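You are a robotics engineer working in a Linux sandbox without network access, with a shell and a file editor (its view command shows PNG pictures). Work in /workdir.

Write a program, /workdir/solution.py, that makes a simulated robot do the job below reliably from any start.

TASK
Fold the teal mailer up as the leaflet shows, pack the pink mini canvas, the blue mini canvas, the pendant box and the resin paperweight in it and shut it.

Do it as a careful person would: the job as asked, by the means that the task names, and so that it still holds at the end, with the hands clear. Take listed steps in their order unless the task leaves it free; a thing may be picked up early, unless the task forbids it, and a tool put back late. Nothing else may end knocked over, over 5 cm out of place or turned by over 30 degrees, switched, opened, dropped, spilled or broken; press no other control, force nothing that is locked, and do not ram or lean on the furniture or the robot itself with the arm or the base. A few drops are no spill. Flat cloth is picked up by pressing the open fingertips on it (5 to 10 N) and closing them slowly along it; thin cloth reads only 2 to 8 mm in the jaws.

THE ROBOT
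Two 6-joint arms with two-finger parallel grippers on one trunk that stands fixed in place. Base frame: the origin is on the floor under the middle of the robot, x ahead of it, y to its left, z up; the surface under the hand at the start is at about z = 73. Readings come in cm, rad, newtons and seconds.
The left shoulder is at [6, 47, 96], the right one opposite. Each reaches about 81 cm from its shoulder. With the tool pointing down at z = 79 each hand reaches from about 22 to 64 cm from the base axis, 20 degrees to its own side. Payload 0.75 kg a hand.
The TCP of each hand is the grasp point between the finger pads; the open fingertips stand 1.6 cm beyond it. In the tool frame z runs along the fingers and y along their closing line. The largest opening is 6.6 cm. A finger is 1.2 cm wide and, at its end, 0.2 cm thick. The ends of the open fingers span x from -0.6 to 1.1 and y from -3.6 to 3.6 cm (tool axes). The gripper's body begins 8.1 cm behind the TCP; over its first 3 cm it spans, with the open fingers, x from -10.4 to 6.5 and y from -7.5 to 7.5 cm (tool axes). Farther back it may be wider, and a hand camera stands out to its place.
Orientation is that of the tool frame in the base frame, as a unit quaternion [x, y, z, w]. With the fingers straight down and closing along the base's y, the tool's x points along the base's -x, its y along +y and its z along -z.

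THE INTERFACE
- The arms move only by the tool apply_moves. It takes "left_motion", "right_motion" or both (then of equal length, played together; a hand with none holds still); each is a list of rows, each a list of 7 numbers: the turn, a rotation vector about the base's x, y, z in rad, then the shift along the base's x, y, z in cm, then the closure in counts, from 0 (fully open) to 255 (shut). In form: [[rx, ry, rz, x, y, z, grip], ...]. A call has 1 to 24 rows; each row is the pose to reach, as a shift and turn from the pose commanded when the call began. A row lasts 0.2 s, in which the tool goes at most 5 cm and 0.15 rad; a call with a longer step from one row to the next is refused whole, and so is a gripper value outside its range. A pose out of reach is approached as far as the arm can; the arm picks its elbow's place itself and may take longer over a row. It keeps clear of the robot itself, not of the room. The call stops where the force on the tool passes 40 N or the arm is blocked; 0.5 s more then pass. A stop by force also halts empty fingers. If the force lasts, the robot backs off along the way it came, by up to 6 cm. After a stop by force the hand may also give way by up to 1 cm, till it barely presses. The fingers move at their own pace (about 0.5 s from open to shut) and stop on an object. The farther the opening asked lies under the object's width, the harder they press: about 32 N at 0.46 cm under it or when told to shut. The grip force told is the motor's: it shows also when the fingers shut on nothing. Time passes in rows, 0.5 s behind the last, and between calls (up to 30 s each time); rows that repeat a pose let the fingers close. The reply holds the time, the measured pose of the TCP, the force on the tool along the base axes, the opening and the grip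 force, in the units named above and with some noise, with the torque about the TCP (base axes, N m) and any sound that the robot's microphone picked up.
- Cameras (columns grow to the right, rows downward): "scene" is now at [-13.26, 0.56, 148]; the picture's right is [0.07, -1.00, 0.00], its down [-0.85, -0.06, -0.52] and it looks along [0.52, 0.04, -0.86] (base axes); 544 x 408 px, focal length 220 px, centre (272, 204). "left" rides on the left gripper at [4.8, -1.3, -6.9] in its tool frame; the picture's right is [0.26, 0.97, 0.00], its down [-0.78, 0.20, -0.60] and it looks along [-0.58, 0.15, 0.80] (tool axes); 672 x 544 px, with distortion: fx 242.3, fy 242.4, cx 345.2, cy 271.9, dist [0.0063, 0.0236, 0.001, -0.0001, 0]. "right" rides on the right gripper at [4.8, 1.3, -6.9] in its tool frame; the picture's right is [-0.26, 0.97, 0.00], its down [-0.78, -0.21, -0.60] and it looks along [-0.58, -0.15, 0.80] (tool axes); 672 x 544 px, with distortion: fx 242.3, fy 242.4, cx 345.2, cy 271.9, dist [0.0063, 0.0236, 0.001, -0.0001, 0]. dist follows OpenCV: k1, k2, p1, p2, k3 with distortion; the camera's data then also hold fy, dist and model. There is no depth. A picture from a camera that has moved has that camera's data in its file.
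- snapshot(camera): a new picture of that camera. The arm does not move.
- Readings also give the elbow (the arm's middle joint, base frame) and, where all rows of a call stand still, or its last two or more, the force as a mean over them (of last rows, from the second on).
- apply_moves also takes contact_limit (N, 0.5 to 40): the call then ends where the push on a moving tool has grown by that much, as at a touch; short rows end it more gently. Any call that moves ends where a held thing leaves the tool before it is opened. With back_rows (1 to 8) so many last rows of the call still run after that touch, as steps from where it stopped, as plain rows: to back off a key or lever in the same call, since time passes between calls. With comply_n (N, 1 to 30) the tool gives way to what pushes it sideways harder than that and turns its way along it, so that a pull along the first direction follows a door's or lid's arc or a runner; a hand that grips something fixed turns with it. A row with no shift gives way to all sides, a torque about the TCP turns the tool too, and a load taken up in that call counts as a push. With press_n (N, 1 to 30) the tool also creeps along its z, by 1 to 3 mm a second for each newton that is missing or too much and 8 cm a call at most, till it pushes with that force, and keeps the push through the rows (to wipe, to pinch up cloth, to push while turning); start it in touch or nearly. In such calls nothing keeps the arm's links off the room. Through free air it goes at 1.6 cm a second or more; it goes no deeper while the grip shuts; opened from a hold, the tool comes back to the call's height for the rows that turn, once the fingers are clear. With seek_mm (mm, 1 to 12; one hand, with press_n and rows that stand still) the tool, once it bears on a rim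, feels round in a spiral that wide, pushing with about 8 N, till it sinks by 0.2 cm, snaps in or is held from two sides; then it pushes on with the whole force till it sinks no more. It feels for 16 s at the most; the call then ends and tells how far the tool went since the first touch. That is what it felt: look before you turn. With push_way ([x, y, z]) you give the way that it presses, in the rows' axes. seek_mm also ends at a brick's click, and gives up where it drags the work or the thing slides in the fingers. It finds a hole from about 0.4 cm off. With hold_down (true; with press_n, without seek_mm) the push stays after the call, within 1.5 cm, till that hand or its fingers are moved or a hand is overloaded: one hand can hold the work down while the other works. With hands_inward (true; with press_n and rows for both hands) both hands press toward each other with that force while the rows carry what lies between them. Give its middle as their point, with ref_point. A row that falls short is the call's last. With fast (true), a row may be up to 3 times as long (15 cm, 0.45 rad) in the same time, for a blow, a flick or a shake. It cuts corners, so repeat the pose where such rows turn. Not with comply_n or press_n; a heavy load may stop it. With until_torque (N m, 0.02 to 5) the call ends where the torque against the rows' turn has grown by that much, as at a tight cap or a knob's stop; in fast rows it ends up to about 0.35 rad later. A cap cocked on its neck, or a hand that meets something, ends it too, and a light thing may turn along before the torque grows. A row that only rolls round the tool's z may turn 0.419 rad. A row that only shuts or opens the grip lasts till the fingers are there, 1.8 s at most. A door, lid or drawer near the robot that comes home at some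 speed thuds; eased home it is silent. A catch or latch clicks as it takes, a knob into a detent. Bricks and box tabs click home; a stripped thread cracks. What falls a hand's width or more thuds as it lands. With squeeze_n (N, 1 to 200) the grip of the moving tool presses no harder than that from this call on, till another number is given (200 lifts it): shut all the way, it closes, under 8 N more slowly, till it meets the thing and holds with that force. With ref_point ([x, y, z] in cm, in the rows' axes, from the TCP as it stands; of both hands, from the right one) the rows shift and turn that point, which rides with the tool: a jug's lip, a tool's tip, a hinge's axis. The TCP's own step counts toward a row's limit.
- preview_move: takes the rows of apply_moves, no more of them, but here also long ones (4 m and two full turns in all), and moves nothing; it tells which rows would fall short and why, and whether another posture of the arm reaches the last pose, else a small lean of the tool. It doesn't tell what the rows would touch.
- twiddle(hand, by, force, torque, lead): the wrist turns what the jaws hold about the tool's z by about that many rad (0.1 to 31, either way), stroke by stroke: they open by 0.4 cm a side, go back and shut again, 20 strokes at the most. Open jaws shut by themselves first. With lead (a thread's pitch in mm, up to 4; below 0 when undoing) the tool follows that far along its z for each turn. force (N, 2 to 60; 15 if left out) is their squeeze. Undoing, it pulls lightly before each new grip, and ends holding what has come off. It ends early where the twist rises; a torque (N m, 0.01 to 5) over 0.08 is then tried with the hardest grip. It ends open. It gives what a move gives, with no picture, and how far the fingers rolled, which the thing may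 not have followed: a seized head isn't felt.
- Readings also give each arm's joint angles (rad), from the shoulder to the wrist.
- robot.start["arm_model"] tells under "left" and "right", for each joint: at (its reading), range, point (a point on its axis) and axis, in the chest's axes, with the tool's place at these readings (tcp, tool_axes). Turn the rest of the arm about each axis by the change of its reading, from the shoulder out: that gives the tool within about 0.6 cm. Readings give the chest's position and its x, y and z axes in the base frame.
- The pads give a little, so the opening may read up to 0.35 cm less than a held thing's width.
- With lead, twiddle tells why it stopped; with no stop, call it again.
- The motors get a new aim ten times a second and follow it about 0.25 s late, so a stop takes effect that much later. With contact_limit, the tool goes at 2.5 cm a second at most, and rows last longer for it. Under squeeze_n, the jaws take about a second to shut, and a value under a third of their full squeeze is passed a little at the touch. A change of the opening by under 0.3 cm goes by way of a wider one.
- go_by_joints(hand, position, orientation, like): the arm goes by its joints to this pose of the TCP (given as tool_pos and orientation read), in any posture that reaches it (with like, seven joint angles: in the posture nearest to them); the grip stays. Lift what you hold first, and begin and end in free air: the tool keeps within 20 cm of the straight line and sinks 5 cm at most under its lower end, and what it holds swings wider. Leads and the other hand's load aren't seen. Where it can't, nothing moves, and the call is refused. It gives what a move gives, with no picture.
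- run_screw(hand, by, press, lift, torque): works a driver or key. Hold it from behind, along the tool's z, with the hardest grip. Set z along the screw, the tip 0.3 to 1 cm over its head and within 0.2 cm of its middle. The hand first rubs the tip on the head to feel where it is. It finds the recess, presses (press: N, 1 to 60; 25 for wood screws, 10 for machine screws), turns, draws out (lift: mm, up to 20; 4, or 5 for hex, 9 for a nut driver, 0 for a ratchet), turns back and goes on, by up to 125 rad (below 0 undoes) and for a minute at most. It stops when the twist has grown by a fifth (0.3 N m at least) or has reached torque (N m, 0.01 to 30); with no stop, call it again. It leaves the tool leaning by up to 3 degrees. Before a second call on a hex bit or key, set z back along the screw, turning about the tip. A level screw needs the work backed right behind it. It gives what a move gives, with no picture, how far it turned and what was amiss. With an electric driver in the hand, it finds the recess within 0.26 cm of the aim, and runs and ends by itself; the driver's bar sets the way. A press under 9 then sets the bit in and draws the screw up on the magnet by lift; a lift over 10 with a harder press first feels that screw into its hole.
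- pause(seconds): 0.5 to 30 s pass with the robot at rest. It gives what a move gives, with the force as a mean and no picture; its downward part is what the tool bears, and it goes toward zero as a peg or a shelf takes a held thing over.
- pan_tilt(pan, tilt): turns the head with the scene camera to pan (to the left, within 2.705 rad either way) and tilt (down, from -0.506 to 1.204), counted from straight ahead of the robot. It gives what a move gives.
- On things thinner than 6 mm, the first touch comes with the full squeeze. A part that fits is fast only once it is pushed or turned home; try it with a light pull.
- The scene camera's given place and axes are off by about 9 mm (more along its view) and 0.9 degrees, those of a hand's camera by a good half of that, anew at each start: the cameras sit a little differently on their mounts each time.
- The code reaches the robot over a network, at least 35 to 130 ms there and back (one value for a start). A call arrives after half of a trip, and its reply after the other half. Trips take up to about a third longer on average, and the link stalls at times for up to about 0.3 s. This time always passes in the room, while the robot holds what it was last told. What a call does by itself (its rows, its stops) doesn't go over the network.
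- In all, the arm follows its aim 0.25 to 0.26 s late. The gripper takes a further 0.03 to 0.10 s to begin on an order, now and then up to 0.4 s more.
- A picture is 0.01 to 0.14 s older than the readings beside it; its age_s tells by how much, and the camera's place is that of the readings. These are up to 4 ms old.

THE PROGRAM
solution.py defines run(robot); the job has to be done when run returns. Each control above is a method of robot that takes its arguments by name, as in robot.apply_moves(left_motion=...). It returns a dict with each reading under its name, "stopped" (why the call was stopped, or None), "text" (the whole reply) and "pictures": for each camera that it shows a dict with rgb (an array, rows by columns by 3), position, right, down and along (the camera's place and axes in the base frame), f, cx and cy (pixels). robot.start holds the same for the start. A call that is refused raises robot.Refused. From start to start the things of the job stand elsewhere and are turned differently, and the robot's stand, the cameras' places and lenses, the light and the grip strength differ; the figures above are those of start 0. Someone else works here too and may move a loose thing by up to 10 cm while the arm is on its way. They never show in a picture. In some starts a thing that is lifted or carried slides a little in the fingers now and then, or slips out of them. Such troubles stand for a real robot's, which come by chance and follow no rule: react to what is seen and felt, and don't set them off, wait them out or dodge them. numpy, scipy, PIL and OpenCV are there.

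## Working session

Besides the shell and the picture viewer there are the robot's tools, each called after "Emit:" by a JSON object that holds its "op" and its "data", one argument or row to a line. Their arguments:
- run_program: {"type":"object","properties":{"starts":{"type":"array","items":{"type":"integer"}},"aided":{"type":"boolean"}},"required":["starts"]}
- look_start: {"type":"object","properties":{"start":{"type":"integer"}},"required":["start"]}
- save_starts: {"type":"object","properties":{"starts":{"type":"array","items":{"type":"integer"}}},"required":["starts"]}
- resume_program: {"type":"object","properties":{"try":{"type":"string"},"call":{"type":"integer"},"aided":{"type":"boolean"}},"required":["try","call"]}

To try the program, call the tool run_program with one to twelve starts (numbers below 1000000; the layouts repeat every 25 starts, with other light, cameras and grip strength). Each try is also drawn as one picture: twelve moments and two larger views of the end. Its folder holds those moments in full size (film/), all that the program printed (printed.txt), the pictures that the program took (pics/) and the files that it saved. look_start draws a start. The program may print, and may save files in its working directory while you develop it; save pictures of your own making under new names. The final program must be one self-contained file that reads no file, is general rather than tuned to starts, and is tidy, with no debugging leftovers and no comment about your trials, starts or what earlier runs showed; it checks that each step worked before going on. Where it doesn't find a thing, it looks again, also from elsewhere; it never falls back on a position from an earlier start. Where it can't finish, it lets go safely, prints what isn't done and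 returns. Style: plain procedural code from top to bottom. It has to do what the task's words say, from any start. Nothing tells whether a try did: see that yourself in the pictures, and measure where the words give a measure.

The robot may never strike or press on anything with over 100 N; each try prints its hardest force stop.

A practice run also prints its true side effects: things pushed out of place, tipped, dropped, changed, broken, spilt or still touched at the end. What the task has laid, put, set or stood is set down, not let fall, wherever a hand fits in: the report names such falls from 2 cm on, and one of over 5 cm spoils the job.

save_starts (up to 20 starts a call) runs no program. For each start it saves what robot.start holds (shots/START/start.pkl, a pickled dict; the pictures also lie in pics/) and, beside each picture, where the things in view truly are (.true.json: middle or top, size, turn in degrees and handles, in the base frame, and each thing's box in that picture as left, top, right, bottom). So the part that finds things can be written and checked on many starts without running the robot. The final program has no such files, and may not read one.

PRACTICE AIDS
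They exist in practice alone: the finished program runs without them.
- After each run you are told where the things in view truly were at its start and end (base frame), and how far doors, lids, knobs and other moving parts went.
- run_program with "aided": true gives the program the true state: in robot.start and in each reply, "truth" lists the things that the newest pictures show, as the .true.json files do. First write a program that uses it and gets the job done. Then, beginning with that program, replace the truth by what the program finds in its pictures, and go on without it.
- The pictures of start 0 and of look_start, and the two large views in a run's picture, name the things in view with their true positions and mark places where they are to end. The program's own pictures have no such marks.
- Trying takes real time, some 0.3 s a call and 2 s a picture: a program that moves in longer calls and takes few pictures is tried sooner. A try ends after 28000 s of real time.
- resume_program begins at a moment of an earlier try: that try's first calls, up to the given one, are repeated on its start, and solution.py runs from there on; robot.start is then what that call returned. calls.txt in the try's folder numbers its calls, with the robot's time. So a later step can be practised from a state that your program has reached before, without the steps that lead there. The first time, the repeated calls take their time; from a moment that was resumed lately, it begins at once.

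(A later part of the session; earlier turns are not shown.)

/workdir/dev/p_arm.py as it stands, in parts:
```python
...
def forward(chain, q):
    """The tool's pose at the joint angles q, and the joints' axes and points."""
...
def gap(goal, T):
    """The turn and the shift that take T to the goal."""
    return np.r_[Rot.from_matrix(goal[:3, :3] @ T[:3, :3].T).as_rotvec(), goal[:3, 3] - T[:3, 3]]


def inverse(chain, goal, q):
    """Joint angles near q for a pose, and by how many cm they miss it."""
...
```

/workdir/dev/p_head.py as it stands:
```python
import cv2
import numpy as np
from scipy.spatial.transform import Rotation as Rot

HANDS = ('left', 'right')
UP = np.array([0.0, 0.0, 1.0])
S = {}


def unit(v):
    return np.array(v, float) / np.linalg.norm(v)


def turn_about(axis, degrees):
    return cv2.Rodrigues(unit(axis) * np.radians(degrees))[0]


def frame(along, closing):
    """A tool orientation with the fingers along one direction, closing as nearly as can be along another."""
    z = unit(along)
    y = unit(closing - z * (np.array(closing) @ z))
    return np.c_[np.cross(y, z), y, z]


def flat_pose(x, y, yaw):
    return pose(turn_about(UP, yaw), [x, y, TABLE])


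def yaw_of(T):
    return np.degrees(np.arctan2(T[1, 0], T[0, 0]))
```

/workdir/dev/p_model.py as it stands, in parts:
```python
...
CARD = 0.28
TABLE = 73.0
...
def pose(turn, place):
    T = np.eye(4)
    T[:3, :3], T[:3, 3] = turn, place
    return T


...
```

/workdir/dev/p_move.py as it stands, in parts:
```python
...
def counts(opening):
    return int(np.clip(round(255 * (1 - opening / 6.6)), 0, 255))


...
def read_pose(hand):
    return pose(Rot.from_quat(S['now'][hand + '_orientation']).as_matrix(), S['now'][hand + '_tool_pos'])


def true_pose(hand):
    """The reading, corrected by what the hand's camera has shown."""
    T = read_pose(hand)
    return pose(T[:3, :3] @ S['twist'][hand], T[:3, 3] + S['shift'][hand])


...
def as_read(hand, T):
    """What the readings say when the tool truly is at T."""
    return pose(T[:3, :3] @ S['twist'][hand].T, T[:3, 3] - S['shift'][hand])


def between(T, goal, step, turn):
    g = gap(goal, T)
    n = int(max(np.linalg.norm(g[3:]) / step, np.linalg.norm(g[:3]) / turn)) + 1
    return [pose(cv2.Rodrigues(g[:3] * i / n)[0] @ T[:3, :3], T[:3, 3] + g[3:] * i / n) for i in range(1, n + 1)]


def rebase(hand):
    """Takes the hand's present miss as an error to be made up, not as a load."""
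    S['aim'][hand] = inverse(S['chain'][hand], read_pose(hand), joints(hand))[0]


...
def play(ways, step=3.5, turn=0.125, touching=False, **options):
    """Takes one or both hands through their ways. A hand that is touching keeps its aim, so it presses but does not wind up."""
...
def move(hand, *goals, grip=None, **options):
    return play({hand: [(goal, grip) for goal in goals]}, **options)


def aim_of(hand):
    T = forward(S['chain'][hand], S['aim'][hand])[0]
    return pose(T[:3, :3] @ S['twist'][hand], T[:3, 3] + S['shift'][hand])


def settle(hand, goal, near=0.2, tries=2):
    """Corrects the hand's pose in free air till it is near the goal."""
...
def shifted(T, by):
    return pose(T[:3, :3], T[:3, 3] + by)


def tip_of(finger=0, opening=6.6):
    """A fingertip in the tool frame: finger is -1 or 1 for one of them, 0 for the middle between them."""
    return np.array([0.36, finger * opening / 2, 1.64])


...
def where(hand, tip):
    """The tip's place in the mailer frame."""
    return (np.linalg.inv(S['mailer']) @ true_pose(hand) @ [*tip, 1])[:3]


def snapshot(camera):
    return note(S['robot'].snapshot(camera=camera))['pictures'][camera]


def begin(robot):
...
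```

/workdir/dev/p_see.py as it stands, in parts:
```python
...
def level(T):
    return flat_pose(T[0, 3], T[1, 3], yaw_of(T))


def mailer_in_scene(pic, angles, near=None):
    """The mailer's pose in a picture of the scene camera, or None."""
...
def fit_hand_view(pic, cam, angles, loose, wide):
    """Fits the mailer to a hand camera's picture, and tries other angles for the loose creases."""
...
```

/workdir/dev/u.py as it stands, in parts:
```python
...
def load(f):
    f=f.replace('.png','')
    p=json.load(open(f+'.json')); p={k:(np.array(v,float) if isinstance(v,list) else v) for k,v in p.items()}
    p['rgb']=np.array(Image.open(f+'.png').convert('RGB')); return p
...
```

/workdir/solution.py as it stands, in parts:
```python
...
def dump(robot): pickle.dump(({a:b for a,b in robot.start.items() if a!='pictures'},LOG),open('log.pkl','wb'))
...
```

```bash
cd /workdir
cd dev; cat > p_look.py <<'E'


# ---------------------------------------------------------------- getting about
PARK = {'left': pose(frame(-UP, [0, 1, 0]), [31, 62, 104]), 'right': pose(frame(-UP, [0, 1, 0]), [30, -45, 103])}


def sine(degrees):
    return np.sin(np.radians(degrees))


def cosine(degrees):
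    return np.cos(np.radians(degrees))


def wrap(degrees):
    return (degrees + 180) % 360 - 180


def posture(hand, T):
    """Joint angles for a pose, with the elbow up, and by how many cm they miss it."""
    chain, goal = S['chain'][hand], as_read(hand, T)
    wrist = goal[:3, 3] - 20 * goal[:3, 2] - chain['points'][0]
    seed = np.array([-np.arctan2(wrist[1], wrist[0]), 0.2, 1.5, 0, 1.4, 0])
    fits = [inverse(chain, goal, seed + [0, 0, 0, 0, 0, roll]) for roll in (0, -2, 2)]
    return min(fits, key=lambda f: f[1] + 0.05 * abs(f[0][3]))


def strain(hand, poses):
    """How badly the arm would miss a way through these poses; the wrist's roll counts a little."""
    q, worst = posture(hand, poses[0])
    T = as_read(hand, poses[0])
    for goal in poses:
        for T in between(T, as_read(hand, goal), 8, 0.3):
            q, miss = inverse(S['chain'][hand], T, q)
            worst = max(worst, miss + 0.03 * abs(q[5]) + 0.3 * max(0, abs(q[5]) - 2.85))
    return worst


def raised(T, height):
    return shifted(T, UP * max(0, height - T[2, 3]))


def travel(hand, goal, height, grip=None):
    """Goes up to a height, across by the joints, and down to the goal."""
    up, over = raised(aim_of(hand), height), raised(goal, height)
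    chain = S['chain'][hand]
    start, end = inverse(chain, as_read(hand, up), S['aim'][hand])[0], posture(hand, over)[0]
    count = int(np.abs(end - start).max() / 0.11) + 1
    way = [forward(chain, start + (end - start) * i / count)[0] for i in range(1, count + 1)]
    way = [raised(pose(T[:3, :3] @ S['twist'][hand], T[:3, 3] + S['shift'][hand]), height - 1) for T in way]
    return play({hand: [(up, None)] + [(T, grip) for T in way + [goal]]}, step=4.5, turn=0.14)


def park(hand):
    if np.linalg.norm(true_pose(hand)[:3, 3] - PARK[hand][:3, 3]) > 4:
        travel(hand, PARK[hand], 102)


# ---------------------------------------------------------------- keeping track of the mailer
def look(hand, loose=None, wide=1, mailer_moves=True):
    """Takes a picture with a hand's camera and corrects the creases, the hand's lean and height, and the mailer's pose
    (or, if that is known, all of the hand's pose). Tells whether the mailer was recognised."""
    pic = snapshot(hand)
    guess = np.linalg.inv(S['mailer']) @ true_pose(hand) @ S['mount'][hand]
    cam, angles, matched, total = fit_hand_view(pic, guess, S['angles'], loose or {}, wide)
    S['fit'] = pic, cam, angles, matched, total
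    if matched < max(25, 0.35 * total):
        return False
    S['angles'] = angles
    seen, read = cam @ np.linalg.inv(S['mount'][hand]), read_pose(hand)
    if mailer_moves:
        lean = np.cross(seen[2, :3], true_pose(hand)[2, :3])
        S['twist'][hand] = S['twist'][hand] @ cv2.Rodrigues(lean)[0]
        S['shift'][hand] = UP * (TABLE + seen[2, 3] - read[2, 3])
        S['mailer'] = level(true_pose(hand) @ np.linalg.inv(seen))
    else:
        T = S['mailer'] @ seen
        S['twist'][hand], S['shift'][hand] = read[:3, :3].T @ T[:3, :3], T[:3, 3] - read[:3, 3]
    return True


def overview(height=17):
    """A pose from which the left hand's camera sees the mailer."""
    x, y = S['mailer'][:2, 3]
    return pose(frame(-UP, [0, 1, 0]), [np.clip(x - 5, 30, 48), max(y, 5), TABLE + height])


def find_mailer(loose=None):
    """Finds the mailer afresh: roughly with the head's camera, then with the left hand's."""
    for pan, tilt in ((0.45, 0.95), (0.1, 1.0), (0.75, 0.9)):
        park('left')
        note(S['robot'].pan_tilt(pan=pan, tilt=tilt))
        T = mailer_in_scene(snapshot('scene'), S['angles'])
        if T is None:
            continue
        S['mailer'] = T
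        travel('left', overview(27 if S['angles'].get('back', 0) > 20 else 17), 100, grip=0)
        if look('left', loose, 3):
            error = wrap(yaw_of(T) - yaw_of(S['mailer']))
            if abs(error) < 8:
                turn = true_pose('left')[:3, :3]
                S['twist']['left'] = S['twist']['left'] @ turn.T @ turn_about(UP, error) @ turn
                return look('left', loose)
    return False
E
cat > p_ops.py <<'E'


# ---------------------------------------------------------------- sliding and holding the mailer
def pressing(force):
    return {'press_n': force, 'push_way': [0, 0, -1], 'touching': True}


def press_down(hand, T, force, **options):
    """Sets the fingertips down at a pose and presses."""
    move(hand, shifted(T, UP * 1.2))
    settle(hand, shifted(T, UP * 1.2), 0.25, 1)
    move(hand, shifted(T, UP * 0.1), step=1)
    return move(hand, *[aim_of(hand)] * 5, **pressing(force), **options)


def lift_off(hand, by=5, grip=None):
    move(hand, shifted(aim_of(hand), UP * 1.5), touching=True, grip=grip)
    rebase(hand)
    move(hand, shifted(aim_of(hand), UP * by))


def ride(stops):
    """Mailer poses a small step apart through stops of (x, y, yaw), which place the point 5 cm behind its middle."""
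    way = []
    for a, b in zip(stops, stops[1:]):
        a, b = np.array(a), np.array(b)
        count = int(max(np.linalg.norm(b[:2] - a[:2]) / 2.5, abs(b[2] - a[2]) / 6)) + 1
        way += [flat_pose(*(a + (b - a) * i / count)) @ pose(np.eye(3), [0, -5, 0]) for i in range(1, count + 1)]
    return way


def slide_mailer(goal, hub, spots, height, force=10):
    """Presses the open fingertips on the mailer and slides it to the goal; a long turn is made at the hub."""
    for _ in range(5):
        M = S['mailer']
        turn = wrap(yaw_of(goal) - yaw_of(M))
        if abs(turn) < 3 and np.linalg.norm(goal[:2, 3] - M[:2, 3]) < 0.8:
            return True
        plans = []
        for rank, (x, y) in enumerate(spots):
            for closing in (1, -1):
                grasp = pose(frame(-UP, [closing, 0, 0]), np.array([x, y, CARD]) - frame(-UP, [closing, 0, 0]) @ tip_of())
                for by in [turn] + ([turn - 360 * np.sign(turn)] if abs(turn) > 120 else []):
                    yaw = yaw_of(M)
                    middle = [(*hub, yaw), (*hub, yaw + by)] if abs(by) > 12 else []
                    way = [M] + ride([(*(M @ [0, 5, 0, 1])[:2], yaw), *middle, (*(goal @ [0, 5, 0, 1])[:2], yaw + by)])
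                    poses = [T @ grasp for T in way]
                    near = max(0, 32 - min(T[0, 3] for T in poses))
                    plans.append((strain('left', poses[::4] + poses[-1:]) + near + 0.05 * rank + abs(by) / 3000, grasp, way))
            if min(plan[0] for plan in plans) < 0.25:
                break
        cost, grasp, way = min(plans, key=lambda plan: plan[0])
        travel('left', shifted(M @ grasp, UP * 6), height, grip=0)
        if not look('left', wide=2):
            find_mailer()
            continue
        fix = S['mailer'] @ np.linalg.inv(M)
        press_down('left', S['mailer'] @ grasp, force)
        show('pressed', 'left')
        g = gap(S['mailer'], M)
        way = [pose(cv2.Rodrigues(g[:3] * f)[0] @ T[:3, :3], T[:3, 3] + g[3:] * f) for T, f in zip(way, np.linspace(1, 0, len(way)))]
        held = np.linalg.inv(S['mailer']) @ true_pose('left')
        sunk = aim_of('left')[2, 3] - (S['mailer'] @ grasp)[2, 3]
        move('left', *[shifted(T @ grasp, UP * sunk) for T in way], **pressing(force))
        S['mailer'] = level(true_pose('left') @ np.linalg.inv(held))
        show('slid %.2f' % cost, 'left')
        lift_off('left')
        if not look('left', wide=3):
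            find_mailer()
    return False
E
cat > dbg.py <<'E'
import pickle,time,os
np.set_printoptions(precision=2,suppress=True,linewidth=200)
TR={}
_note=note
def note(r):
    for e in r.get('truth',[]): TR[e['name']]=e
    if 'truth' in r: S['truth']=r['truth']
    if r.get('stopped'): print('  STOP',str(r['stopped'])[:110])
    return _note(r)
SHORT={'front wall':'front','back wall':'back','lid':'lid','tuck flap':'tuck'}
for _s,_S in (('left','L'),('right','R')):
    for _a,_b in (('front ear','fear'),('back ear','bear'),('outer wall','outer'),('wall top','top'),('inner wall','inner'),('lid wing','wing')): SHORT[_s+' '+_a]=_b+_S
def tangles(cur=True):
    return {SHORT[e['name'][12:]]:e['now'] for e in (S.get('truth',[]) if cur else TR.values()) if 'now' in e}
def fmt(d,lim=1.5): return ' '.join(f"{n}={a:.0f}" for n,a in sorted(d.items()) if abs(a)>=lim)
def angs():
    m=TR.get('teal mailer'); s='' if m is None else f"{m['centre']} y{m['yaw']:.0f} t{m['tilt']:.0f} "
    return s+fmt(tangles())
def extra(r):
    return [l[:90] for l in r['text'].split('\n') if not any(l.startswith(k) for k in ('t:','left_','right_','chest','head','left joints','right joints','stops so'))]
def show(tag,h='left',tip=None):
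    r=S['now']; tip=tip_of() if tip is None else tip
    print(f"{NC[0]} {tag} {h[0]} {where(h,tip).round(1)} F{np.array(r[h+'_ft_force']).round(0)} w{r[h+'_grip_width']:.1f} | {angs()}",*extra(r))
def true_mailer():
    m=TR['teal mailer']; S['mailer']=flat_pose(*m['centre'][:2],m['yaw'])
_look=look; NL=[0]
def look(hand,*a,**k):
    t=time.process_time(); M0=S['mailer']; A0=dict(S['angles']); g0=np.linalg.inv(M0)@true_pose(hand)@S['mount'][hand]
    ok=_look(hand,*a,**k); pic,cam,ang,n,tot=S['fit']; M=S['mailer']; m=TR.get('teal mailer'); ta=tangles()
    e='' if m is None else f"err {M[:2,3]-m['centre'][:2]} {wrap(yaw_of(M)-m['yaw']):.1f}"
    d=' '.join(f"{q}={v:.0f}"+(f"({ta[q]:.0f})" if q in ta else '') for q,v in ang.items() if q in ((a[0] if a else k.get('loose')) or {}))
    print(f"{NC[0]} look{NL[0]} {hand[0]} {'ok' if ok else 'FAIL'} {n}/{tot} {e} {d} {time.process_time()-t:.1f}s")
    pickle.dump(dict(pic={q:v for q,v in pic.items() if q not in('white','teal','light','is_teal','grid')},guess=g0,before=A0,cam=cam,angles=ang,args=(a,k),truth=tangles(False),hand=hand,ok=ok),open(f'look{NL[0]:03d}.pkl','wb')); NL[0]+=1
    return ok
NC=[0]
class Spy:
    def __init__(s,r): s.r=r; s.start=r.start; s.Refused=r.Refused
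    def __getattr__(s,n):
        def f(**k):
            NC[0]+=1; return getattr(s.r,n)(**k)
        return f
def checkpoint(name):
    print('CHECKPOINT',name,NC[0],'t',S['now']['t'])
    pickle.dump(({k:v for k,v in S.items() if k not in('robot','now','fit')},NC[0],TR),open(f'cp_{name}.pkl','wb'))
def restore(robot,path):
    st,NC[0],tr=pickle.load(open(path,'rb')); S.update(st); TR.update(tr); S['robot']=Spy(robot); note(robot.start)
E
cat > mk.sh <<'E'
#!/bin/bash
cd /workdir/dev; cat p_head.py p_model.py p_see.py p_finger.py p_arm.py p_move.py p_look.py p_ops.py dbg.py "$@" > ../solution.py; python3 -m py_compile ../solution.py; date
E
cat > f1.py <<'E'
def run(robot):
    begin(Spy(robot)); note(robot.start)
    print(find_mailer())
    print(slide_mailer(flat_pose(40.2,42.5,180),(38,39),[(0,3),(0,9),(6,0),(-6,0),(0,-3),(0,15)],TABLE+8))
    checkpoint('slid')
E
./mk.sh f1.py
```

```text
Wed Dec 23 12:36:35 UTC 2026
```

Emit:
{"op": "run_program", "data": {
  "starts": [3,2,20,14],
  "aided": true
}}

```text
start 3: the program ran to its end; ended at 148 s after 86 calls; force stops 0; side effects: none; picture: runs/015_start3/film.png
truly, at the start (base frame, cm): teal mailer middle [48.0, 30.6, 73.1], turned -29.0 degrees; pink mini canvas middle [45.8, -11.8, 74.9], turned -33.0 degrees; teal mailer inside top [48.2, 30.9, 73.3], turned -29.0 degrees; blue mini canvas middle [52.6, -16.4, 74.9], turned -40.0 degrees; pendant box middle [52.4, -3.1, 75.0], turned -43.0 degrees; resin paperweight middle [59.2, -7.7, 75.0], turned -37.0 degrees; order board middle [52.6, -9.5, 73.5], turned -37.0 degrees; teal mailer left front ear middle [33.2, 28.8, 73.1], turned to -0.0 degrees (shut 90.0, open 0.0); teal mailer front wall middle [43.7, 22.9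, 73.1], turned to 0.0 degrees (shut 90.0, open 0.0); teal mailer left outer wall middle [36.8, 36.7, 73.1], turned to -0.0 degrees (shut 90.0, open 0.0); teal mailer left wall top middle [34.0, 38.3, 73.1], turned to -0.0 degrees (shut 90.0, open 0.0); teal mailer left inner wall middle [31.2, 39.8, 73.1], turned to 0.0 degrees (shut 90.0, open 0.0); teal mailer right front ear middle [54.4, 17.1, 73.1], turned to -0.0 degrees (shut 90.0, open 0.0); teal mailer left back ear middle [41.5, 44.0, 73.1], turned to 0.0 degrees (shut 90.0, open 0.0); teal mailer back wall middle [52.2, 38.3, 73.1], turned to -0.0 degrees (shut 90.0, open 0.0); teal mailer right outer wall middle [59.1, 24.4, 73.1], turned to -0.0 degrees (shut 90.0, open 0.0)
truly, at the end (base frame, cm): teal mailer middle [42.4, 34.4, 73.1], turned -65.0 degrees; pink mini canvas middle [45.8, -11.8, 74.9], turned -33.0 degrees; teal mailer inside top [42.7, 34.6, 73.3], turned -65.0 degrees; blue mini canvas middle [52.6, -16.4, 74.9], turned -40.0 degrees; pendant box middle [52.4, -3.1, 75.0], turned -43.0 degrees; resin paperweight middle [59.2, -7.7, 75.0], turned -37.0 degrees; teal mailer front wall middle [34.4, 30.7, 73.2], turned to 0.2 degrees (shut 90.0, open 0.0); teal mailer left front ear middle [29.3, 41.6, 73.2], turned to 0.0 degrees (shut 90.0, open 0.0); teal mailer left outer wall middle [36.9, 45.9, 73.2], turned to 0.3 degrees (shut 90.0, open 0.0); teal mailer left wall top middle [35.5, 48.9, 73.2], turned to 0.1 degrees (shut 90.0, open 0.0); teal mailer back wall middle [50.3, 38.2, 73.2], turned to 0.0 degrees (shut 90.0, open 0.0); teal mailer right front ear middle [39.7, 19.8, 73.2], turned to 0.3 degrees (shut 90.0, open 0.0); teal mailer left back ear middle [45.0, 49.1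, 73.2], turned to 0.3 degrees (shut 90.0, open 0.0); teal mailer left inner wall middle [34.1, 51.7, 73.2], turned to -0.0 degrees (shut 90.0, open 0.0); teal mailer right outer wall middle [47.8, 22.9, 73.2], turned to 0.0 degrees (shut 90.0, open 0.0); order board middle [52.6, -9.5, 73.5], turned -37.0 degrees
truly, parts that move: teal mailer left front ear turns from 90 (shut) to 0 (open) degrees: -0 at the start, -0 to -0 on the way, 0 at the end; teal mailer front wall turns from 90 (shut) to 0 (open) degrees: 0 at the start, 0 to 0.3 on the way, 0.2 at the end; teal mailer left outer wall turns from 90 (shut) to 0 (open) degrees: -0 at the start, -0 to 0.3 on the way, 0.3 at the end; teal mailer left wall top turns from 90 (shut) to 0 (open) degrees: -0 at the start, -0 to 0.1 on the way, 0.1 at the end; teal mailer left inner wall turns from 90 (shut) to 0 (open) degrees: 0 at the start, 0 to 0 on the way, -0 at the end; teal mailer right front ear turns from 90 (shut) to 0 (open) degrees: -0 at the start, -0 to 0.4 on the way, 0.3 at the end; teal mailer left back ear turns from 90 (shut) to 0 (open) degrees: 0 at the start, 0 to 0.3 on the way, 0.3 at the end; teal mailer back wall turns from 90 (shut) to 0 (open) degrees: -0 at the start, -0 to 0.1 on the way, 0 at the end
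5 look0 l ok 261/366 err [-0.25  0.14] 3.3  0.1s
6 look1 l ok 262/369 err [-0.27 -0.21] 0.1  0.1s
True
8 look2 l ok 158/247 err [-0.    0.01] 1.0  0.1s
11 pressed l [0.1 2.8 0.2] F[-4.  2. 19.] w6.6 | [48.0, 30.5, 73.1] y-29 t0 
13 slid 0.09 l [0.1 2.8 0.2] F[-17.   7.  19.] w6.5 | [45.4, 32.8, 73.1] y-39 t0 
16 look3 l FAIL 15/235 err [-5.15  9.93] -140.1  0.1s
21 look4 l ok 270/385 err [-0.2 -0.3] -0.0  0.1s
22 look5 l ok 269/386 err [-0.18 -0.3 ] -0.1  0.1s
24 look6 l ok 158/250 err [0.02 0.04] 1.0  0.1s
27 pressed l [0.1 3.1 0.2] F[-15.   3.  17.] w6.6 | [45.4, 32.7, 73.1] y-39 t0 
29 slid 0.09 l [0.1 3.1 0.3] F[-13.   7.  10.] w6.5 | [44.8, 33.3, 73.1] y-47 t0 
32 look7 l FAIL 0/264 err [-4.62  9.63] -132.0  0.1s
37 look8 l ok 285/412 err [-0.13 -0.27] -0.2  0.1s
38 look9 l ok 278/412 err [-0.12 -0.27] -0.2  0.1s
40 look10 l ok 157/253 err [0.08 0.  ] 0.7  0.1s
43 pressed l [0.2 3.1 0.2] F[-16.   4.  16.] w6.6 | [44.9, 33.3, 73.1] y-47 t0 
45 slid 0.08 l [0.2 3.1 0.3] F[-12.   6.   8.] w6.5 | [43.3, 34.1, 73.1] y-54 t0 
48 look11 l FAIL 16/236 err [-3.11  8.96] -125.4  0.1s
53 look12 l ok 299/429 err [-0.19 -0.31] 0.2  0.1s
54 look13 l ok 300/429 err [-0.17 -0.32] 0.1  0.1s
56 look14 l ok 156/252 err [0.04 0.  ] 1.1  0.1s
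59 pressed l [0.2 3.2 0.2] F[-15.   3.  15.] w6.6 | [43.3, 34.0, 73.1] y-54 t0 
61 slid 0.08 l [0.1 3.2 0.3] F[-15.   8.  18.] w6.5 | [42.5, 34.6, 73.1] y-60 t0 
64 look15 l FAIL 17/247 err [-2.17  8.51] -120.8  0.1s
69 look16 l ok 307/435 err [-0.12 -0.38] -0.4  0.1s
70 look17 l ok 308/435 err [-0.13 -0.38] -0.5  0.1s
72 look18 l ok 158/256 err [ 0.08 -0.09] 0.3  0.1s
75 pressed l [0.1 3.1 0.2] F[-15.   4.  15.] w6.6 | [42.6, 34.4, 73.1] y-59 t0 
77 slid 0.08 l [0.1 3.1 0.3] F[-16.   7.  18.] w6.4 | [42.4, 34.5, 73.1] y-65 t0 
80 look19 l FAIL 21/237 err [-2.06  8.52] -114.8  0.1s
85 look20 l ok 315/440 err [-0.17 -0.3 ] 0.5  0.1s
86 look21 l ok 315/441 err [-0.14 -0.3 ] 0.4  0.1s
False
CHECKPOINT slid 86 t 147.6

start 2: the program ran to its end; ended at 156 s after 93 calls; force stops 4, the hardest at 40 N; side effects: none; picture: runs/015_start2/film.png
truly, at the start (base frame, cm): teal mailer middle [39.8, 1.2, 73.1], turned 47.0 degrees; pink mini canvas middle [34.6, -27.5, 74.9], turned -44.0 degrees; teal mailer inside top [39.5, 1.5, 73.3], turned 47.0 degrees; blue mini canvas middle [40.5, -33.3, 74.9], turned -51.0 degrees; pendant box middle [42.8, -20.2, 75.0], turned -54.0 degrees; resin paperweight middle [48.7, -25.9, 75.0], turned -48.0 degrees; teal mailer back wall middle [33.4, 7.3, 73.1], turned to -0.0 degrees (shut 90.0, open 0.0); teal mailer left outer wall middle [31.0, -8.0, 73.1], turned to -0.0 degrees (shut 90.0, open 0.0); teal mailer left back ear middle [25.2, -1.6, 73.1], turned to 0.0 degrees (shut 90.0, open 0.0); teal mailer front wall middle [46.2, -4.8, 73.1], turned to 0.0 degrees (shut 90.0, open 0.0); teal mailer left wall top middle [28.8, -10.4, 73.1], turned to 0.0 degrees (shut 90.0, open 0.0); teal mailer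 left front ear middle [37.8, -13.5, 73.1], turned to -0.0 degrees (shut 90.0, open 0.0); order board middle [41.8, -26.5, 73.5], turned -48.0 degrees; teal mailer left inner wall middle [26.6, -12.7, 73.1], turned to 0.0 degrees (shut 90.0, open 0.0); teal mailer lid middle [27.1, 13.2, 73.1], turned to -0.0 degrees (shut 90.0, open 0.0); teal mailer right outer wall middle [48.5, 10.5, 73.1], turned to -0.0 degrees (shut 90.0, open 0.0)
truly, at the end (base frame, cm): teal mailer middle [40.9, 37.7, 73.1], turned 104.0 degrees; pink mini canvas middle [34.6, -27.5, 74.9], turned -44.0 degrees; teal mailer inside top [40.6, 37.6, 73.3], turned 104.0 degrees; blue mini canvas middle [40.5, -33.3, 74.9], turned -51.0 degrees; pendant box middle [42.8, -20.2, 75.0], turned -54.0 degrees; resin paperweight middle [48.7, -25.9, 75.0], turned -48.0 degrees; teal mailer back wall middle [32.4, 35.6, 73.2], turned to 0.0 degrees (shut 90.0, open 0.0); teal mailer right back ear middle [29.6, 47.4, 73.2], turned to 0.8 degrees (shut 90.0, open 0.0); teal mailer lid middle [24.0, 33.5, 73.2], turned to -0.1 degrees (shut 90.0, open 0.0); teal mailer right outer wall middle [37.9, 50.1, 73.2], turned to 0.8 degrees (shut 90.0, open 0.0); teal mailer left back ear middle [35.4, 23.9, 73.2], turned to 0.5 degrees (shut 90.0, open 0.0); teal mailer front wall middle [49.5, 39.8, 73.2], turned to 0.2 degrees (shut 90.0, open 0.0); teal mailer left outer wall middle [44.0, 25.3, 73.2], turned to 0.2 degrees (shut 90.0, open 0.0); teal mailer right wall top middle [37.1, 53.2, 73.2], turned to 0.0 degrees (shut 90.0, open 0.0); teal mailer right lid wing middle [21.3, 44.0, 73.2], turned to 0.2 degrees (shut 90.0, open 0.0); teal mailer left lid wing middle [26.5, 23.0, 73.2], turned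 to 0.5 degrees (shut 90.0, open 0.0)
truly, parts that move: teal mailer back wall turns from 90 (shut) to 0 (open) degrees: -0 at the start, -0 to 0.1 on the way, 0 at the end; teal mailer left outer wall turns from 90 (shut) to 0 (open) degrees: -0 at the start, -0 to 0.9 on the way, 0.2 at the end; teal mailer left back ear turns from 90 (shut) to 0 (open) degrees: 0 at the start, 0 to 0.6 on the way, 0.5 at the end; teal mailer front wall turns from 90 (shut) to 0 (open) degrees: 0 at the start, 0 to 0.2 on the way, 0.2 at the end; teal mailer left wall top turns from 90 (shut) to 0 (open) degrees: 0 at the start, -0.2 to 0.1 on the way, -0.1 at the end; teal mailer left front ear turns from 90 (shut) to 0 (open) degrees: -0 at the start, -0 to 0.4 on the way, 0.3 at the end; teal mailer left inner wall turns from 90 (shut) to 0 (open) degrees: 0 at the start, 0 to 0 on the way, 0 at the end; teal mailer lid turns from 90 (shut) to 0 (open) degrees: -0 at the start, -0.1 to 0.1 on the way, -0.1 at the end
5 t0 
19 look3 l FAIL 20/269 err [-3.31 12.64] 93.4  0.1s
25 look4 l ok 217/307 err [-0.19 -0.36] 0.0  0.1s
26 look5 l ok 216/307 err [-0.17 -0.47] -1.0  0.1s
28 look6 l ok 144/284 err [-0.12 -0.23] -0.7  0.1s
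32 pressed l [0.1 3.  0.2] F[-3.  0. 15.] w6.6 | [43.7, 29.7, 73.1] y85 t0 
  STOP stopped in row 24 (left hand): the force on the tool passed its limit at 40 N (the readings are from after the
33 slid 0.09 l [0.1 3.  0.3] F[ 5. -3.  7.] w6.6 | [41.6, 34.2, 73.1] y93 t0  stopped in row 24 (left hand): the force on the tool passed its limit at 40 N (the reading
36 look7 l FAIL 47/277 err [-1.39  9.65] 85.8  0.1s
42 look8 l ok 215/319 err [-0.11 -0.29] -1.0  0.1s
43 look9 l ok 212/319 err [-0.1  -0.28] -0.9  0.1s
45 look10 l ok 152/281 err [-0.06 -0.16] -0.4  0.1s
49 pressed l [-0.   2.8  0.2] F[-10.   5.  13.] w6.6 | [41.7, 34.2, 73.1] y93 t0 
  STOP stopped in row 21 (left hand): the force on the tool passed its limit at 40 N (the readings are from after the
50 slid 0.08 l [-0.   2.8  0.3] F[ 5. -2.  8.] w6.6 | [40.9, 36.3, 73.1] y97 t0  stopped in row 21 (left hand): the force on the tool passed its limit at 40 N (the reading
53 look11 l FAIL 24/219 err [-0.73  7.31] 81.2  0.1s
59 look12 l ok 220/328 err [-0.14 -0.46] -0.4  0.1s
60 look13 l ok 219/328 err [-0.13 -0.47] -0.6  0.1s
62 look14 l ok 146/287 err [-0.11 -0.27] -0.1  0.1s
65 pressed l [-0.   2.8  0.2] F[-9.  3. 12.] w6.6 | [40.9, 36.3, 73.1] y97 t0 
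  STOP stopped in row 19 (left hand): the force on the tool passed its limit at 40 N (the readings are from after the
66 slid 0.08 l [-0.   2.8  0.3] F[ 6. -2.  7.] w6.6 | [40.9, 37.4, 73.1] y101 t0  stopped in row 19 (left hand): the force on the tool passed its limit at 40 N (the reading
69 look15 l FAIL 18/287 err [-0.85  6.19] 77.5  0.1s
75 look16 l ok 223/331 err [-0.13 -0.54] -1.1  0.1s
76 look17 l ok 220/331 err [-0.11 -0.53] -1.2  0.1s
78 look18 l ok 142/287 err [-0.08 -0.32] -0.7  0.1s
82 pressed l [-0.   3.2  0.2] F[-2.  1. 16.] w6.6 | [40.9, 37.4, 73.1] y101 t0 
  STOP stopped in row 19 (left hand): the force on the tool passed its limit at 40 N (the readings are from after the
83 slid 0.08 l [-0.   3.2  0.3] F[ 7. -2.  7.] w6.6 | [40.9, 37.7, 73.1] y104 t0  stopped in row 19 (left hand): the force on the tool passed its limit at 40 N (the reading
86 look19 l FAIL 12/307 err [-0.98  6.43] 74.6  0.1s
92 look20 l ok 230/331 err [-0.   -0.52] -1.3  0.1s
93 look21 l ok 227/331 err [-0.   -0.51] -1.3  0.1s
False
CHECKPOINT slid 93 t 155.7

start 20: the program ran to its end; ended at 127 s after 83 calls; force stops 1, the hardest at 40 N; side effects: none; picture: runs/015_start20/film.png
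truly, at the start (base frame, cm): teal mailer middle [26.7, 26.3, 73.1], turned -113.0 degrees; pink mini canvas middle [50.8, -12.8, 74.9], turned 160.0 degrees; teal mailer inside top [27.0, 26.1, 73.3], turned -113.0 degrees; blue mini canvas middle [43.1, -9.9, 74.9], turned 153.0 degrees; pendant box middle [46.3, -22.8, 75.0], turned 150.0 degrees; resin paperweight middle [38.6, -20.0, 75.0], turned 156.0 degrees; teal mailer back wall middle [34.7, 22.8, 73.1], turned to -0.0 degrees (shut 90.0, open 0.0); teal mailer lid middle [42.7, 19.4, 73.1], turned to -0.0 degrees (shut 90.0, open 0.0); teal mailer right back ear middle [29.8, 11.7, 73.1], turned to 0.0 degrees (shut 90.0, open 0.0); teal mailer right lid wing middle [38.5, 9.4, 73.1], turned to 0.0 degrees (shut 90.0, open 0.0); teal mailer left back ear middle [39.4, 34.0, 73.1], turned to 0.0 degrees (shut 90.0, open 0.0); teal mailer left lid wing middle [47.1, 29.3, 73.1], turned to 0.0 degrees (shut 90.0, open 0.0); teal mailer tuck flap middle [50.3, 16.1, 73.1], turned to -0.0 degrees (shut 90.0, open 0.0); teal mailer right outer wall middle [21.6, 14.6, 73.1], turned to -0.0 degrees (shut 90.0, open 0.0); teal mailer right wall top middle [20.3, 11.6, 73.1], turned to 0.0 degrees (shut 90.0, open 0.0); teal mailer left outer wall middle [31.7, 38.0, 73.1], turned to -0.0 degrees (shut 90.0, open 0.0)
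truly, at the end (base frame, cm): teal mailer middle [37.1, 45.1, 73.1], turned -126.0 degrees; pink mini canvas middle [50.8, -12.8, 74.9], turned 160.0 degrees; teal mailer inside top [37.4, 44.9, 73.3], turned -126.0 degrees; blue mini canvas middle [43.1, -9.9, 74.9], turned 153.0 degrees; pendant box middle [46.3, -22.8, 75.0], turned 150.0 degrees; resin paperweight middle [38.6, -20.0, 75.0], turned 156.0 degrees; teal mailer front wall middle [30.0, 50.3, 73.2], turned to 0.2 degrees (shut 90.0, open 0.0); teal mailer right front ear middle [22.9, 40.4, 73.2], turned to 0.1 degrees (shut 90.0, open 0.0); teal mailer right outer wall middle [29.6, 34.8, 73.2], turned to 0.2 degrees (shut 90.0, open 0.0); teal mailer back wall middle [44.2, 39.9, 73.1], turned to 0.0 degrees (shut 90.0, open 0.0); teal mailer left front ear middle [37.2, 60.0, 73.2], turned to 0.3 degrees (shut 90.0, open 0.0); teal mailer left outer wall middle [44.6, 55.4, 73.2], turned to 0.0 degrees (shut 90.0, open 0.0); teal mailer right wall top middle [27.6, 32.2, 73.2], turned to -0.0 degrees (shut 90.0, open 0.0); teal mailer right back ear middle [36.9, 30.2, 73.2], turned to 0.9 degrees (shut 90.0, open 0.0); teal mailer left wall top middle [46.5, 58.0, 73.2], turned to -0.0 degrees (shut 90.0, open 0.0); teal mailer left back ear middle [51.2, 49.8, 73.2], turned to 0.5 degrees (shut 90.0, open 0.0)
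truly, parts that move: teal mailer back wall turns from 90 (shut) to 0 (open) degrees: -0 at the start, -0 to 0.2 on the way, 0 at the end; teal mailer lid turns from 90 (shut) to 0 (open) degrees: -0 at the start, -0 to 0.1 on the way, 0 at the end; teal mailer right back ear turns from 90 (shut) to 0 (open) degrees: 0 at the start, 0 to 0.9 on the way, 0.9 at the end; teal mailer right lid wing turns from 90 (shut) to 0 (open) degrees: 0 at the start, 0 to 0.6 on the way, 0.6 at the end; teal mailer left back ear turns from 90 (shut) to 0 (open) degrees: 0 at the start, 0 to 0.6 on the way, 0.5 at the end; teal mailer left lid wing turns from 90 (shut) to 0 (open) degrees: 0 at the start, 0 to 0.5 on the way, 0.5 at the end; teal mailer tuck flap turns from 90 (shut) to 0 (open) degrees: -0 at the start, -0 to -0 on the way, 0 at the end; teal mailer right outer wall turns from 90 (shut) to 0 (open) degrees: -0 at the start, -0 to 0.4 on the way, 0.2 at the end
5 look0 l ok 243/314 err [ 0.31 -0.08] 1.5  0.1s
6 look1 l ok 242/314 err [0.27 0.05] -0.6  0.1s
True
8 look2 l ok 158/234 err [ 0.14 -0.01] -1.0  0.1s
11 pressed l [0.  9.3 0.2] F[-12.  10.  11.] w6.6 | [26.8, 26.2, 73.2] y-114 t0 
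  STOP stopped in row 22 (left hand): the force on the tool passed its limit at 40 N (the readings are from after the
12 slid 0.11 l [0.  9.3 0.2] F[-2.  1. 13.] w6.6 | [30.3, 38.4, 73.2] y-118 t0  stopped in row 22 (left hand): the force on the tool passed its limit at 40 N (the reading
15 look3 l FAIL 12/212 err [9.72 4.63] -61.0  0.1s
20 look4 l ok 268/338 err [0.24 0.18] -0.2  0.1s
21 look5 l ok 265/338 err [0.25 0.18] -0.1  0.1s
23 look6 l ok 168/250 err [ 0.1  -0.04] -0.8  0.1s
27 pressed l [-0.1  3.1  0.2] F[-7.  3. 14.] w6.6 | [30.3, 38.3, 73.1] y-118 t0 
28 slid 0.06 l [-0.1  3.1  0.2] F[-16.   7.  22.] w6.6 | [35.0, 43.1, 73.1] y-121 t0 
31 look7 l FAIL 17/258 err [ 4.49 -0.31] -58.5  0.1s
36 look8 l ok 246/354 err [0.08 0.15] -0.2  0.1s
37 look9 l ok 248/354 err [0.09 0.17] -0.3  0.1s
39 look10 l ok 170/253 err [ 0.05 -0.07] -0.7  0.1s
42 pressed l [-0.1  3.1  0.2] F[-9.  3. 12.] w6.6 | [35.0, 43.1, 73.1] y-121 t0 
43 slid 0.06 l [-0.1  3.1  0.2] F[-16.   6.   9.] w6.6 | [36.1, 44.4, 73.1] y-123 t0 
46 look11 l FAIL 15/247 err [ 3.55 -1.51] -56.5  0.1s
51 look12 l ok 250/349 err [0.05 0.15] 0.1  0.1s
52 look13 l ok 251/350 err [0.06 0.14] 0.1  0.1s
54 look14 l ok 168/249 err [ 0.07 -0.03] -0.3  0.1s
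58 pressed l [-0.1  2.9  0.2] F[ 1.  0. 13.] w6.6 | [36.1, 44.4, 73.1] y-123 t0 
59 slid 0.06 l [-0.1  2.9  0.2] F[-19.   8.  24.] w6.6 | [36.7, 44.8, 73.1] y-124 t0 
62 look15 l FAIL 14/248 err [ 3.11 -2.08] -55.5  0.1s
67 look16 l ok 253/346 err [0.08 0.15] -0.6  0.1s
68 look17 l ok 255/347 err [0.09 0.16] -0.4  0.1s
70 look18 l ok 168/249 err [ 0.06 -0.07] -0.8  0.1s
73 pressed l [-0.1  3.1  0.2] F[-11.   2.  11.] w6.6 | [36.7, 44.8, 73.1] y-124 t0 
74 slid 0.06 l [-0.1  3.1  0.2] F[-19.   7.  19.] w6.6 | [37.0, 45.1, 73.1] y-126 t0 
77 look19 l FAIL 15/249 err [ 2.57 -2.25] -53.2  0.1s
82 look20 l ok 251/344 err [0.05 0.16] -0.2  0.1s
83 look21 l ok 252/344 err [0.04 0.15] -0.3  0.1s
False
CHECKPOINT slid 83 t 126.4

start 14: the program ran to its end; ended at 144 s after 86 calls; force stops 1, the hardest at 40 N; side effects: none; picture: runs/015_start14/film.png
truly, at the start (base frame, cm): teal mailer middle [38.6, 31.0, 73.1], turned -27.0 degrees; pink mini canvas middle [28.1, -7.0, 74.9], turned -15.0 degrees; teal mailer inside top [38.8, 31.3, 73.3], turned -27.0 degrees; blue mini canvas middle [36.0, -9.1, 74.9], turned -22.0 degrees; pendant box middle [31.6, 3.4, 75.0], turned -25.0 degrees; resin paperweight middle [39.5, 1.3, 75.0], turned -19.0 degrees; order board middle [33.8, -2.6, 73.5], turned -19.0 degrees; teal mailer left outer wall middle [27.3, 36.8, 73.1], turned to -0.0 degrees (shut 90.0, open 0.0); teal mailer back wall middle [42.6, 38.8, 73.1], turned to -0.0 degrees (shut 90.0, open 0.0); teal mailer front wall middle [34.6, 23.2, 73.1], turned to 0.0 degrees (shut 90.0, open 0.0); teal mailer left wall top middle [24.4, 38.3, 73.1], turned to -0.0 degrees (shut 90.0, open 0.0); teal mailer left back ear middle [31.8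, 44.2, 73.1], turned to 0.0 degrees (shut 90.0, open 0.0); teal mailer left front ear middle [23.9, 28.8, 73.1], turned to -0.0 degrees (shut 90.0, open 0.0); teal mailer left inner wall middle [21.6, 39.7, 73.1], turned to 0.0 degrees (shut 90.0, open 0.0); teal mailer right outer wall middle [50.0, 25.2, 73.1], turned to -0.0 degrees (shut 90.0, open 0.0); teal mailer lid middle [46.6, 46.5, 73.1], turned to -0.0 degrees (shut 90.0, open 0.0)
truly, at the end (base frame, cm): teal mailer middle [42.9, 35.8, 73.1], turned -60.0 degrees; pink mini canvas middle [28.1, -7.0, 74.9], turned -15.0 degrees; teal mailer inside top [43.3, 36.0, 73.3], turned -60.0 degrees; blue mini canvas middle [36.0, -9.1, 74.9], turned -22.0 degrees; pendant box middle [31.6, 3.4, 75.0], turned -25.0 degrees; resin paperweight middle [39.5, 1.3, 75.0], turned -19.0 degrees; teal mailer front wall middle [35.3, 31.4, 73.2], turned to 0.3 degrees (shut 90.0, open 0.0); teal mailer left front ear middle [29.4, 42.0, 73.2], turned to 0.2 degrees (shut 90.0, open 0.0); teal mailer left outer wall middle [36.6, 46.9, 73.2], turned to 0.4 degrees (shut 90.0, open 0.0); teal mailer back wall middle [50.6, 40.2, 73.1], turned to 0.0 degrees (shut 90.0, open 0.0); teal mailer left wall top middle [35.0, 49.7, 73.2], turned to -0.0 degrees (shut 90.0, open 0.0); teal mailer left back ear middle [44.4, 50.6, 73.2], turned to 0.4 degrees (shut 90.0, open 0.0); teal mailer right front ear middle [41.4, 21.0, 73.2], turned to 0.0 degrees (shut 90.0, open 0.0); teal mailer right outer wall middle [49.3, 24.7, 73.2], turned to 0.3 degrees (shut 90.0, open 0.0); teal mailer left inner wall middle [33.4, 52.4, 73.2], turned to 0.0 degrees (shut 90.0, open 0.0); teal mailer right wall top middle [50.9, 21.9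, 73.2], turned to -0.1 degrees (shut 90.0, open 0.0)
truly, parts that move: teal mailer left outer wall turns from 90 (shut) to 0 (open) degrees: -0 at the start, -0 to 0.8 on the way, 0.4 at the end; teal mailer back wall turns from 90 (shut) to 0 (open) degrees: -0 at the start, -0 to -0 on the way, 0 at the end; teal mailer front wall turns from 90 (shut) to 0 (open) degrees: 0 at the start, 0 to 0.3 on the way, 0.3 at the end; teal mailer left wall top turns from 90 (shut) to 0 (open) degrees: -0 at the start, -0 to -0 on the way, -0 at the end; teal mailer left back ear turns from 90 (shut) to 0 (open) degrees: 0 at the start, 0 to 0.4 on the way, 0.4 at the end; teal mailer left front ear turns from 90 (shut) to 0 (open) degrees: -0 at the start, -0 to 0.2 on the way, 0.2 at the end; teal mailer left inner wall turns from 90 (shut) to 0 (open) degrees: 0 at the start, 0 to 0 on the way, 0 at the end; teal mailer right outer wall turns from 90 (shut) to 0 (open) degrees: -0 at the start, -0 to 0.5 on the way, 0.3 at the end
5 look0 l ok 277/359 err [0.12 0.06] 0.0  0.1s
6 look1 l ok 276/359 err [0.13 0.02] -0.5  0.1s
True
8 look2 l ok 171/262 err [ 0.05 -0.13] -0.9  0.1s
11 pressed l [-0.   3.   0.2] F[-2.  0. 15.] w6.6 | [38.6, 31.0, 73.1] y-27 t0 
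13 slid 0.10 l [-0.   3.   0.4] F[-12.   5.  11.] w6.5 | [43.9, 34.7, 73.1] y-39 t0 
16 look3 l FAIL 17/247 err [-3.63  8.01] -140.8  0.2s
21 look4 l ok 277/371 err [ 0.07 -0.05] -0.1  0.1s
22 look5 l ok 276/371 err [ 0.09 -0.08] -0.3  0.1s
24 look6 l ok 173/263 err [-0.   -0.16] -0.5  0.1s
27 pressed l [0.4 3.3 0.2] F[-13.   2.  17.] w6.6 | [43.9, 34.6, 73.1] y-39 t0 
  STOP stopped in row 23 (left hand): the force on the tool passed its limit at 40 N (the readings are from after the
28 slid 0.09 l [0.4 3.3 0.4] F[ 0. -1.  5.] w6.5 | [40.1, 37.6, 73.1] y-46 t0  stopped in row 23 (left hand): the force on the tool passed its limit at 40 N (the reading
31 look7 l FAIL 26/258 err [-5.82  4.68] -83.4  0.1s
36 look8 l ok 279/388 err [0.07 0.05] -0.4  0.1s
37 look9 l ok 277/389 err [0.1  0.07] -0.2  0.1s
39 look10 l ok 180/268 err [-0.   -0.03] -0.5  0.1s
43 pressed l [0.1 3.1 0.1] F[-3.  0. 16.] w6.5 | [40.1, 37.6, 73.1] y-46 t0 
45 slid 0.09 l [0.1 3.1 0.3] F[-14.   7.  14.] w6.5 | [43.3, 36.2, 73.1] y-51 t0 
48 look11 l FAIL 15/250 err [-3.06  6.9 ] -129.7  0.1s
53 look12 l ok 265/396 err [ 0.06 -0.03] -0.8  0.1s
54 look13 l ok 264/397 err [ 0.06 -0.04] -0.9  0.1s
56 look14 l ok 176/264 err [ 0.03 -0.14] -1.3  0.1s
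59 pressed l [-0.1  3.   0.1] F[-9.  4. 15.] w6.5 | [43.4, 36.1, 73.1] y-50 t0 
61 slid 0.08 l [-0.1  3.   0.3] F[-20.   8.  19.] w6.4 | [44.0, 35.7, 73.1] y-54 t0 
64 look15 l FAIL 16/254 err [-3.93  7.32] -124.7  0.1s
69 look16 l ok 274/407 err [ 0.13 -0.  ] -0.3  0.1s
70 look17 l ok 273/407 err [0.13 0.  ] -0.1  0.1s
72 look18 l ok 166/261 err [ 0.03 -0.07] -0.3  0.1s
75 pressed l [0.  3.2 0.2] F[-15.   2.  17.] w6.5 | [44.0, 35.5, 73.1] y-54 t0 
77 slid 0.08 l [0.  3.2 0.3] F[-20.   9.  18.] w6.4 | [42.9, 35.9, 73.1] y-60 t0 
80 look19 l FAIL 14/238 err [-3.17  7.5 ] -118.5  0.1s
85 look20 l ok 310/413 err [ 0.17 -0.  ] -0.6  0.2s
86 look21 l ok 312/414 err [ 0.19 -0.01] -0.6  0.1s
False
CHECKPOINT slid 86 t 143.8
```

```bash
cd /workdir/dev; cat >> dbg.py <<'E'
_print=print; _log=open('log.txt','a')
def print(*a,**k): _print(*a,file=_log,flush=True)
E
cat > last.sh <<'E'
#!/bin/bash
# last.sh [grep -v pattern] : logs of the newest run
cd /workdir; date; n=$(ls -d runs/* | tail -1 | sed 's/_.*//'); for d in ${n}_*; do echo "== $d"; grep -v -E "${1:-^$}" $d/log.txt | cut -c1-${2:-230}; done
E
cat > f2.py <<'E'
def trial(name,p,closing,force,turn,shift,lead,w=6.6):
    h='left'; M=S['mailer']
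    opts=[]
    for s in (1,-1):
        R=frame(-UP,np.array(closing,float)*s); g=pose(R,np.array([*p,CARD])-R@tip_of())
        opts.append((strain(h,[M@g,pose(turn_about(UP,turn)@(M@g)[:3,:3],(M@g)[:3,3])]),g))
    g=min(opts,key=lambda o:o[0])[1]
    travel(h,shifted(M@g,UP*5),TABLE+6,grip=counts(w)); look(h,wide=2); true_mailer(); M=S['mailer']
    press_down(h,M@g,force); T=aim_of(h); T0=true_pose(h); F0=S['now']['left_ft_force']
    band=S['band'][h]; l0=S['lead'][h]
    if not lead: S['band'][h]=band*1e-3; S['lead'][h]=l0*0
    move(h,pose(turn_about(UP,turn)@T[:3,:3],T[:3,3]+[*shift,0]),step=1.5,turn=0.08,**pressing(force))
    S['band'][h]=band; S['lead'][h]=l0
    T1=true_pose(h); F1=S['now']['left_ft_force']; lift_off(h); snapshot('scene'); true_mailer(); N=S['mailer']
    d=gap(T1,T0); print('##',name,'f',force,'lead',lead,'hand',np.degrees(d[2]).round(0),d[3:].round(1),'blank',round(wrap(yaw_of(N)-yaw_of(M))),((N@g)[:2,3]-(M@g)[:2,3]).round(1),F0,F1)
def run(robot):
    begin(Spy(robot)); note(robot.start); find_mailer(); f=5 if S['mailer'][0,3]<49 else 10
    trial('floor shift',(0,0),(1,0,0),f,0,(-8,6),1)
    trial('floor shift',(0,0),(1,0,0),f,0,(6,-3),0)
    trial('floor shift',(0,0),(1,0,0),f,0,(-6,3),0)
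    trial('outer mid',(12.7,0),(0,1,0),f,25,(0,5),0)
    trial('outer end',(12.7,5.1),(1,0,0),f,-25,(0,-5),0,4.8)
    trial('ear diag',(12.1,8.6),(1,-1,0),f,25,(0,5),0,5.4)
    trial('top strip',(16,0),(0,1,0),f,-25,(0,-5),0)
    trial('ear+outer',(12.3,6),(0,1,0),f,25,(0,5),0)
E
./mk.sh f2.py
```

```text
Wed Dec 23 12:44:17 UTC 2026
```

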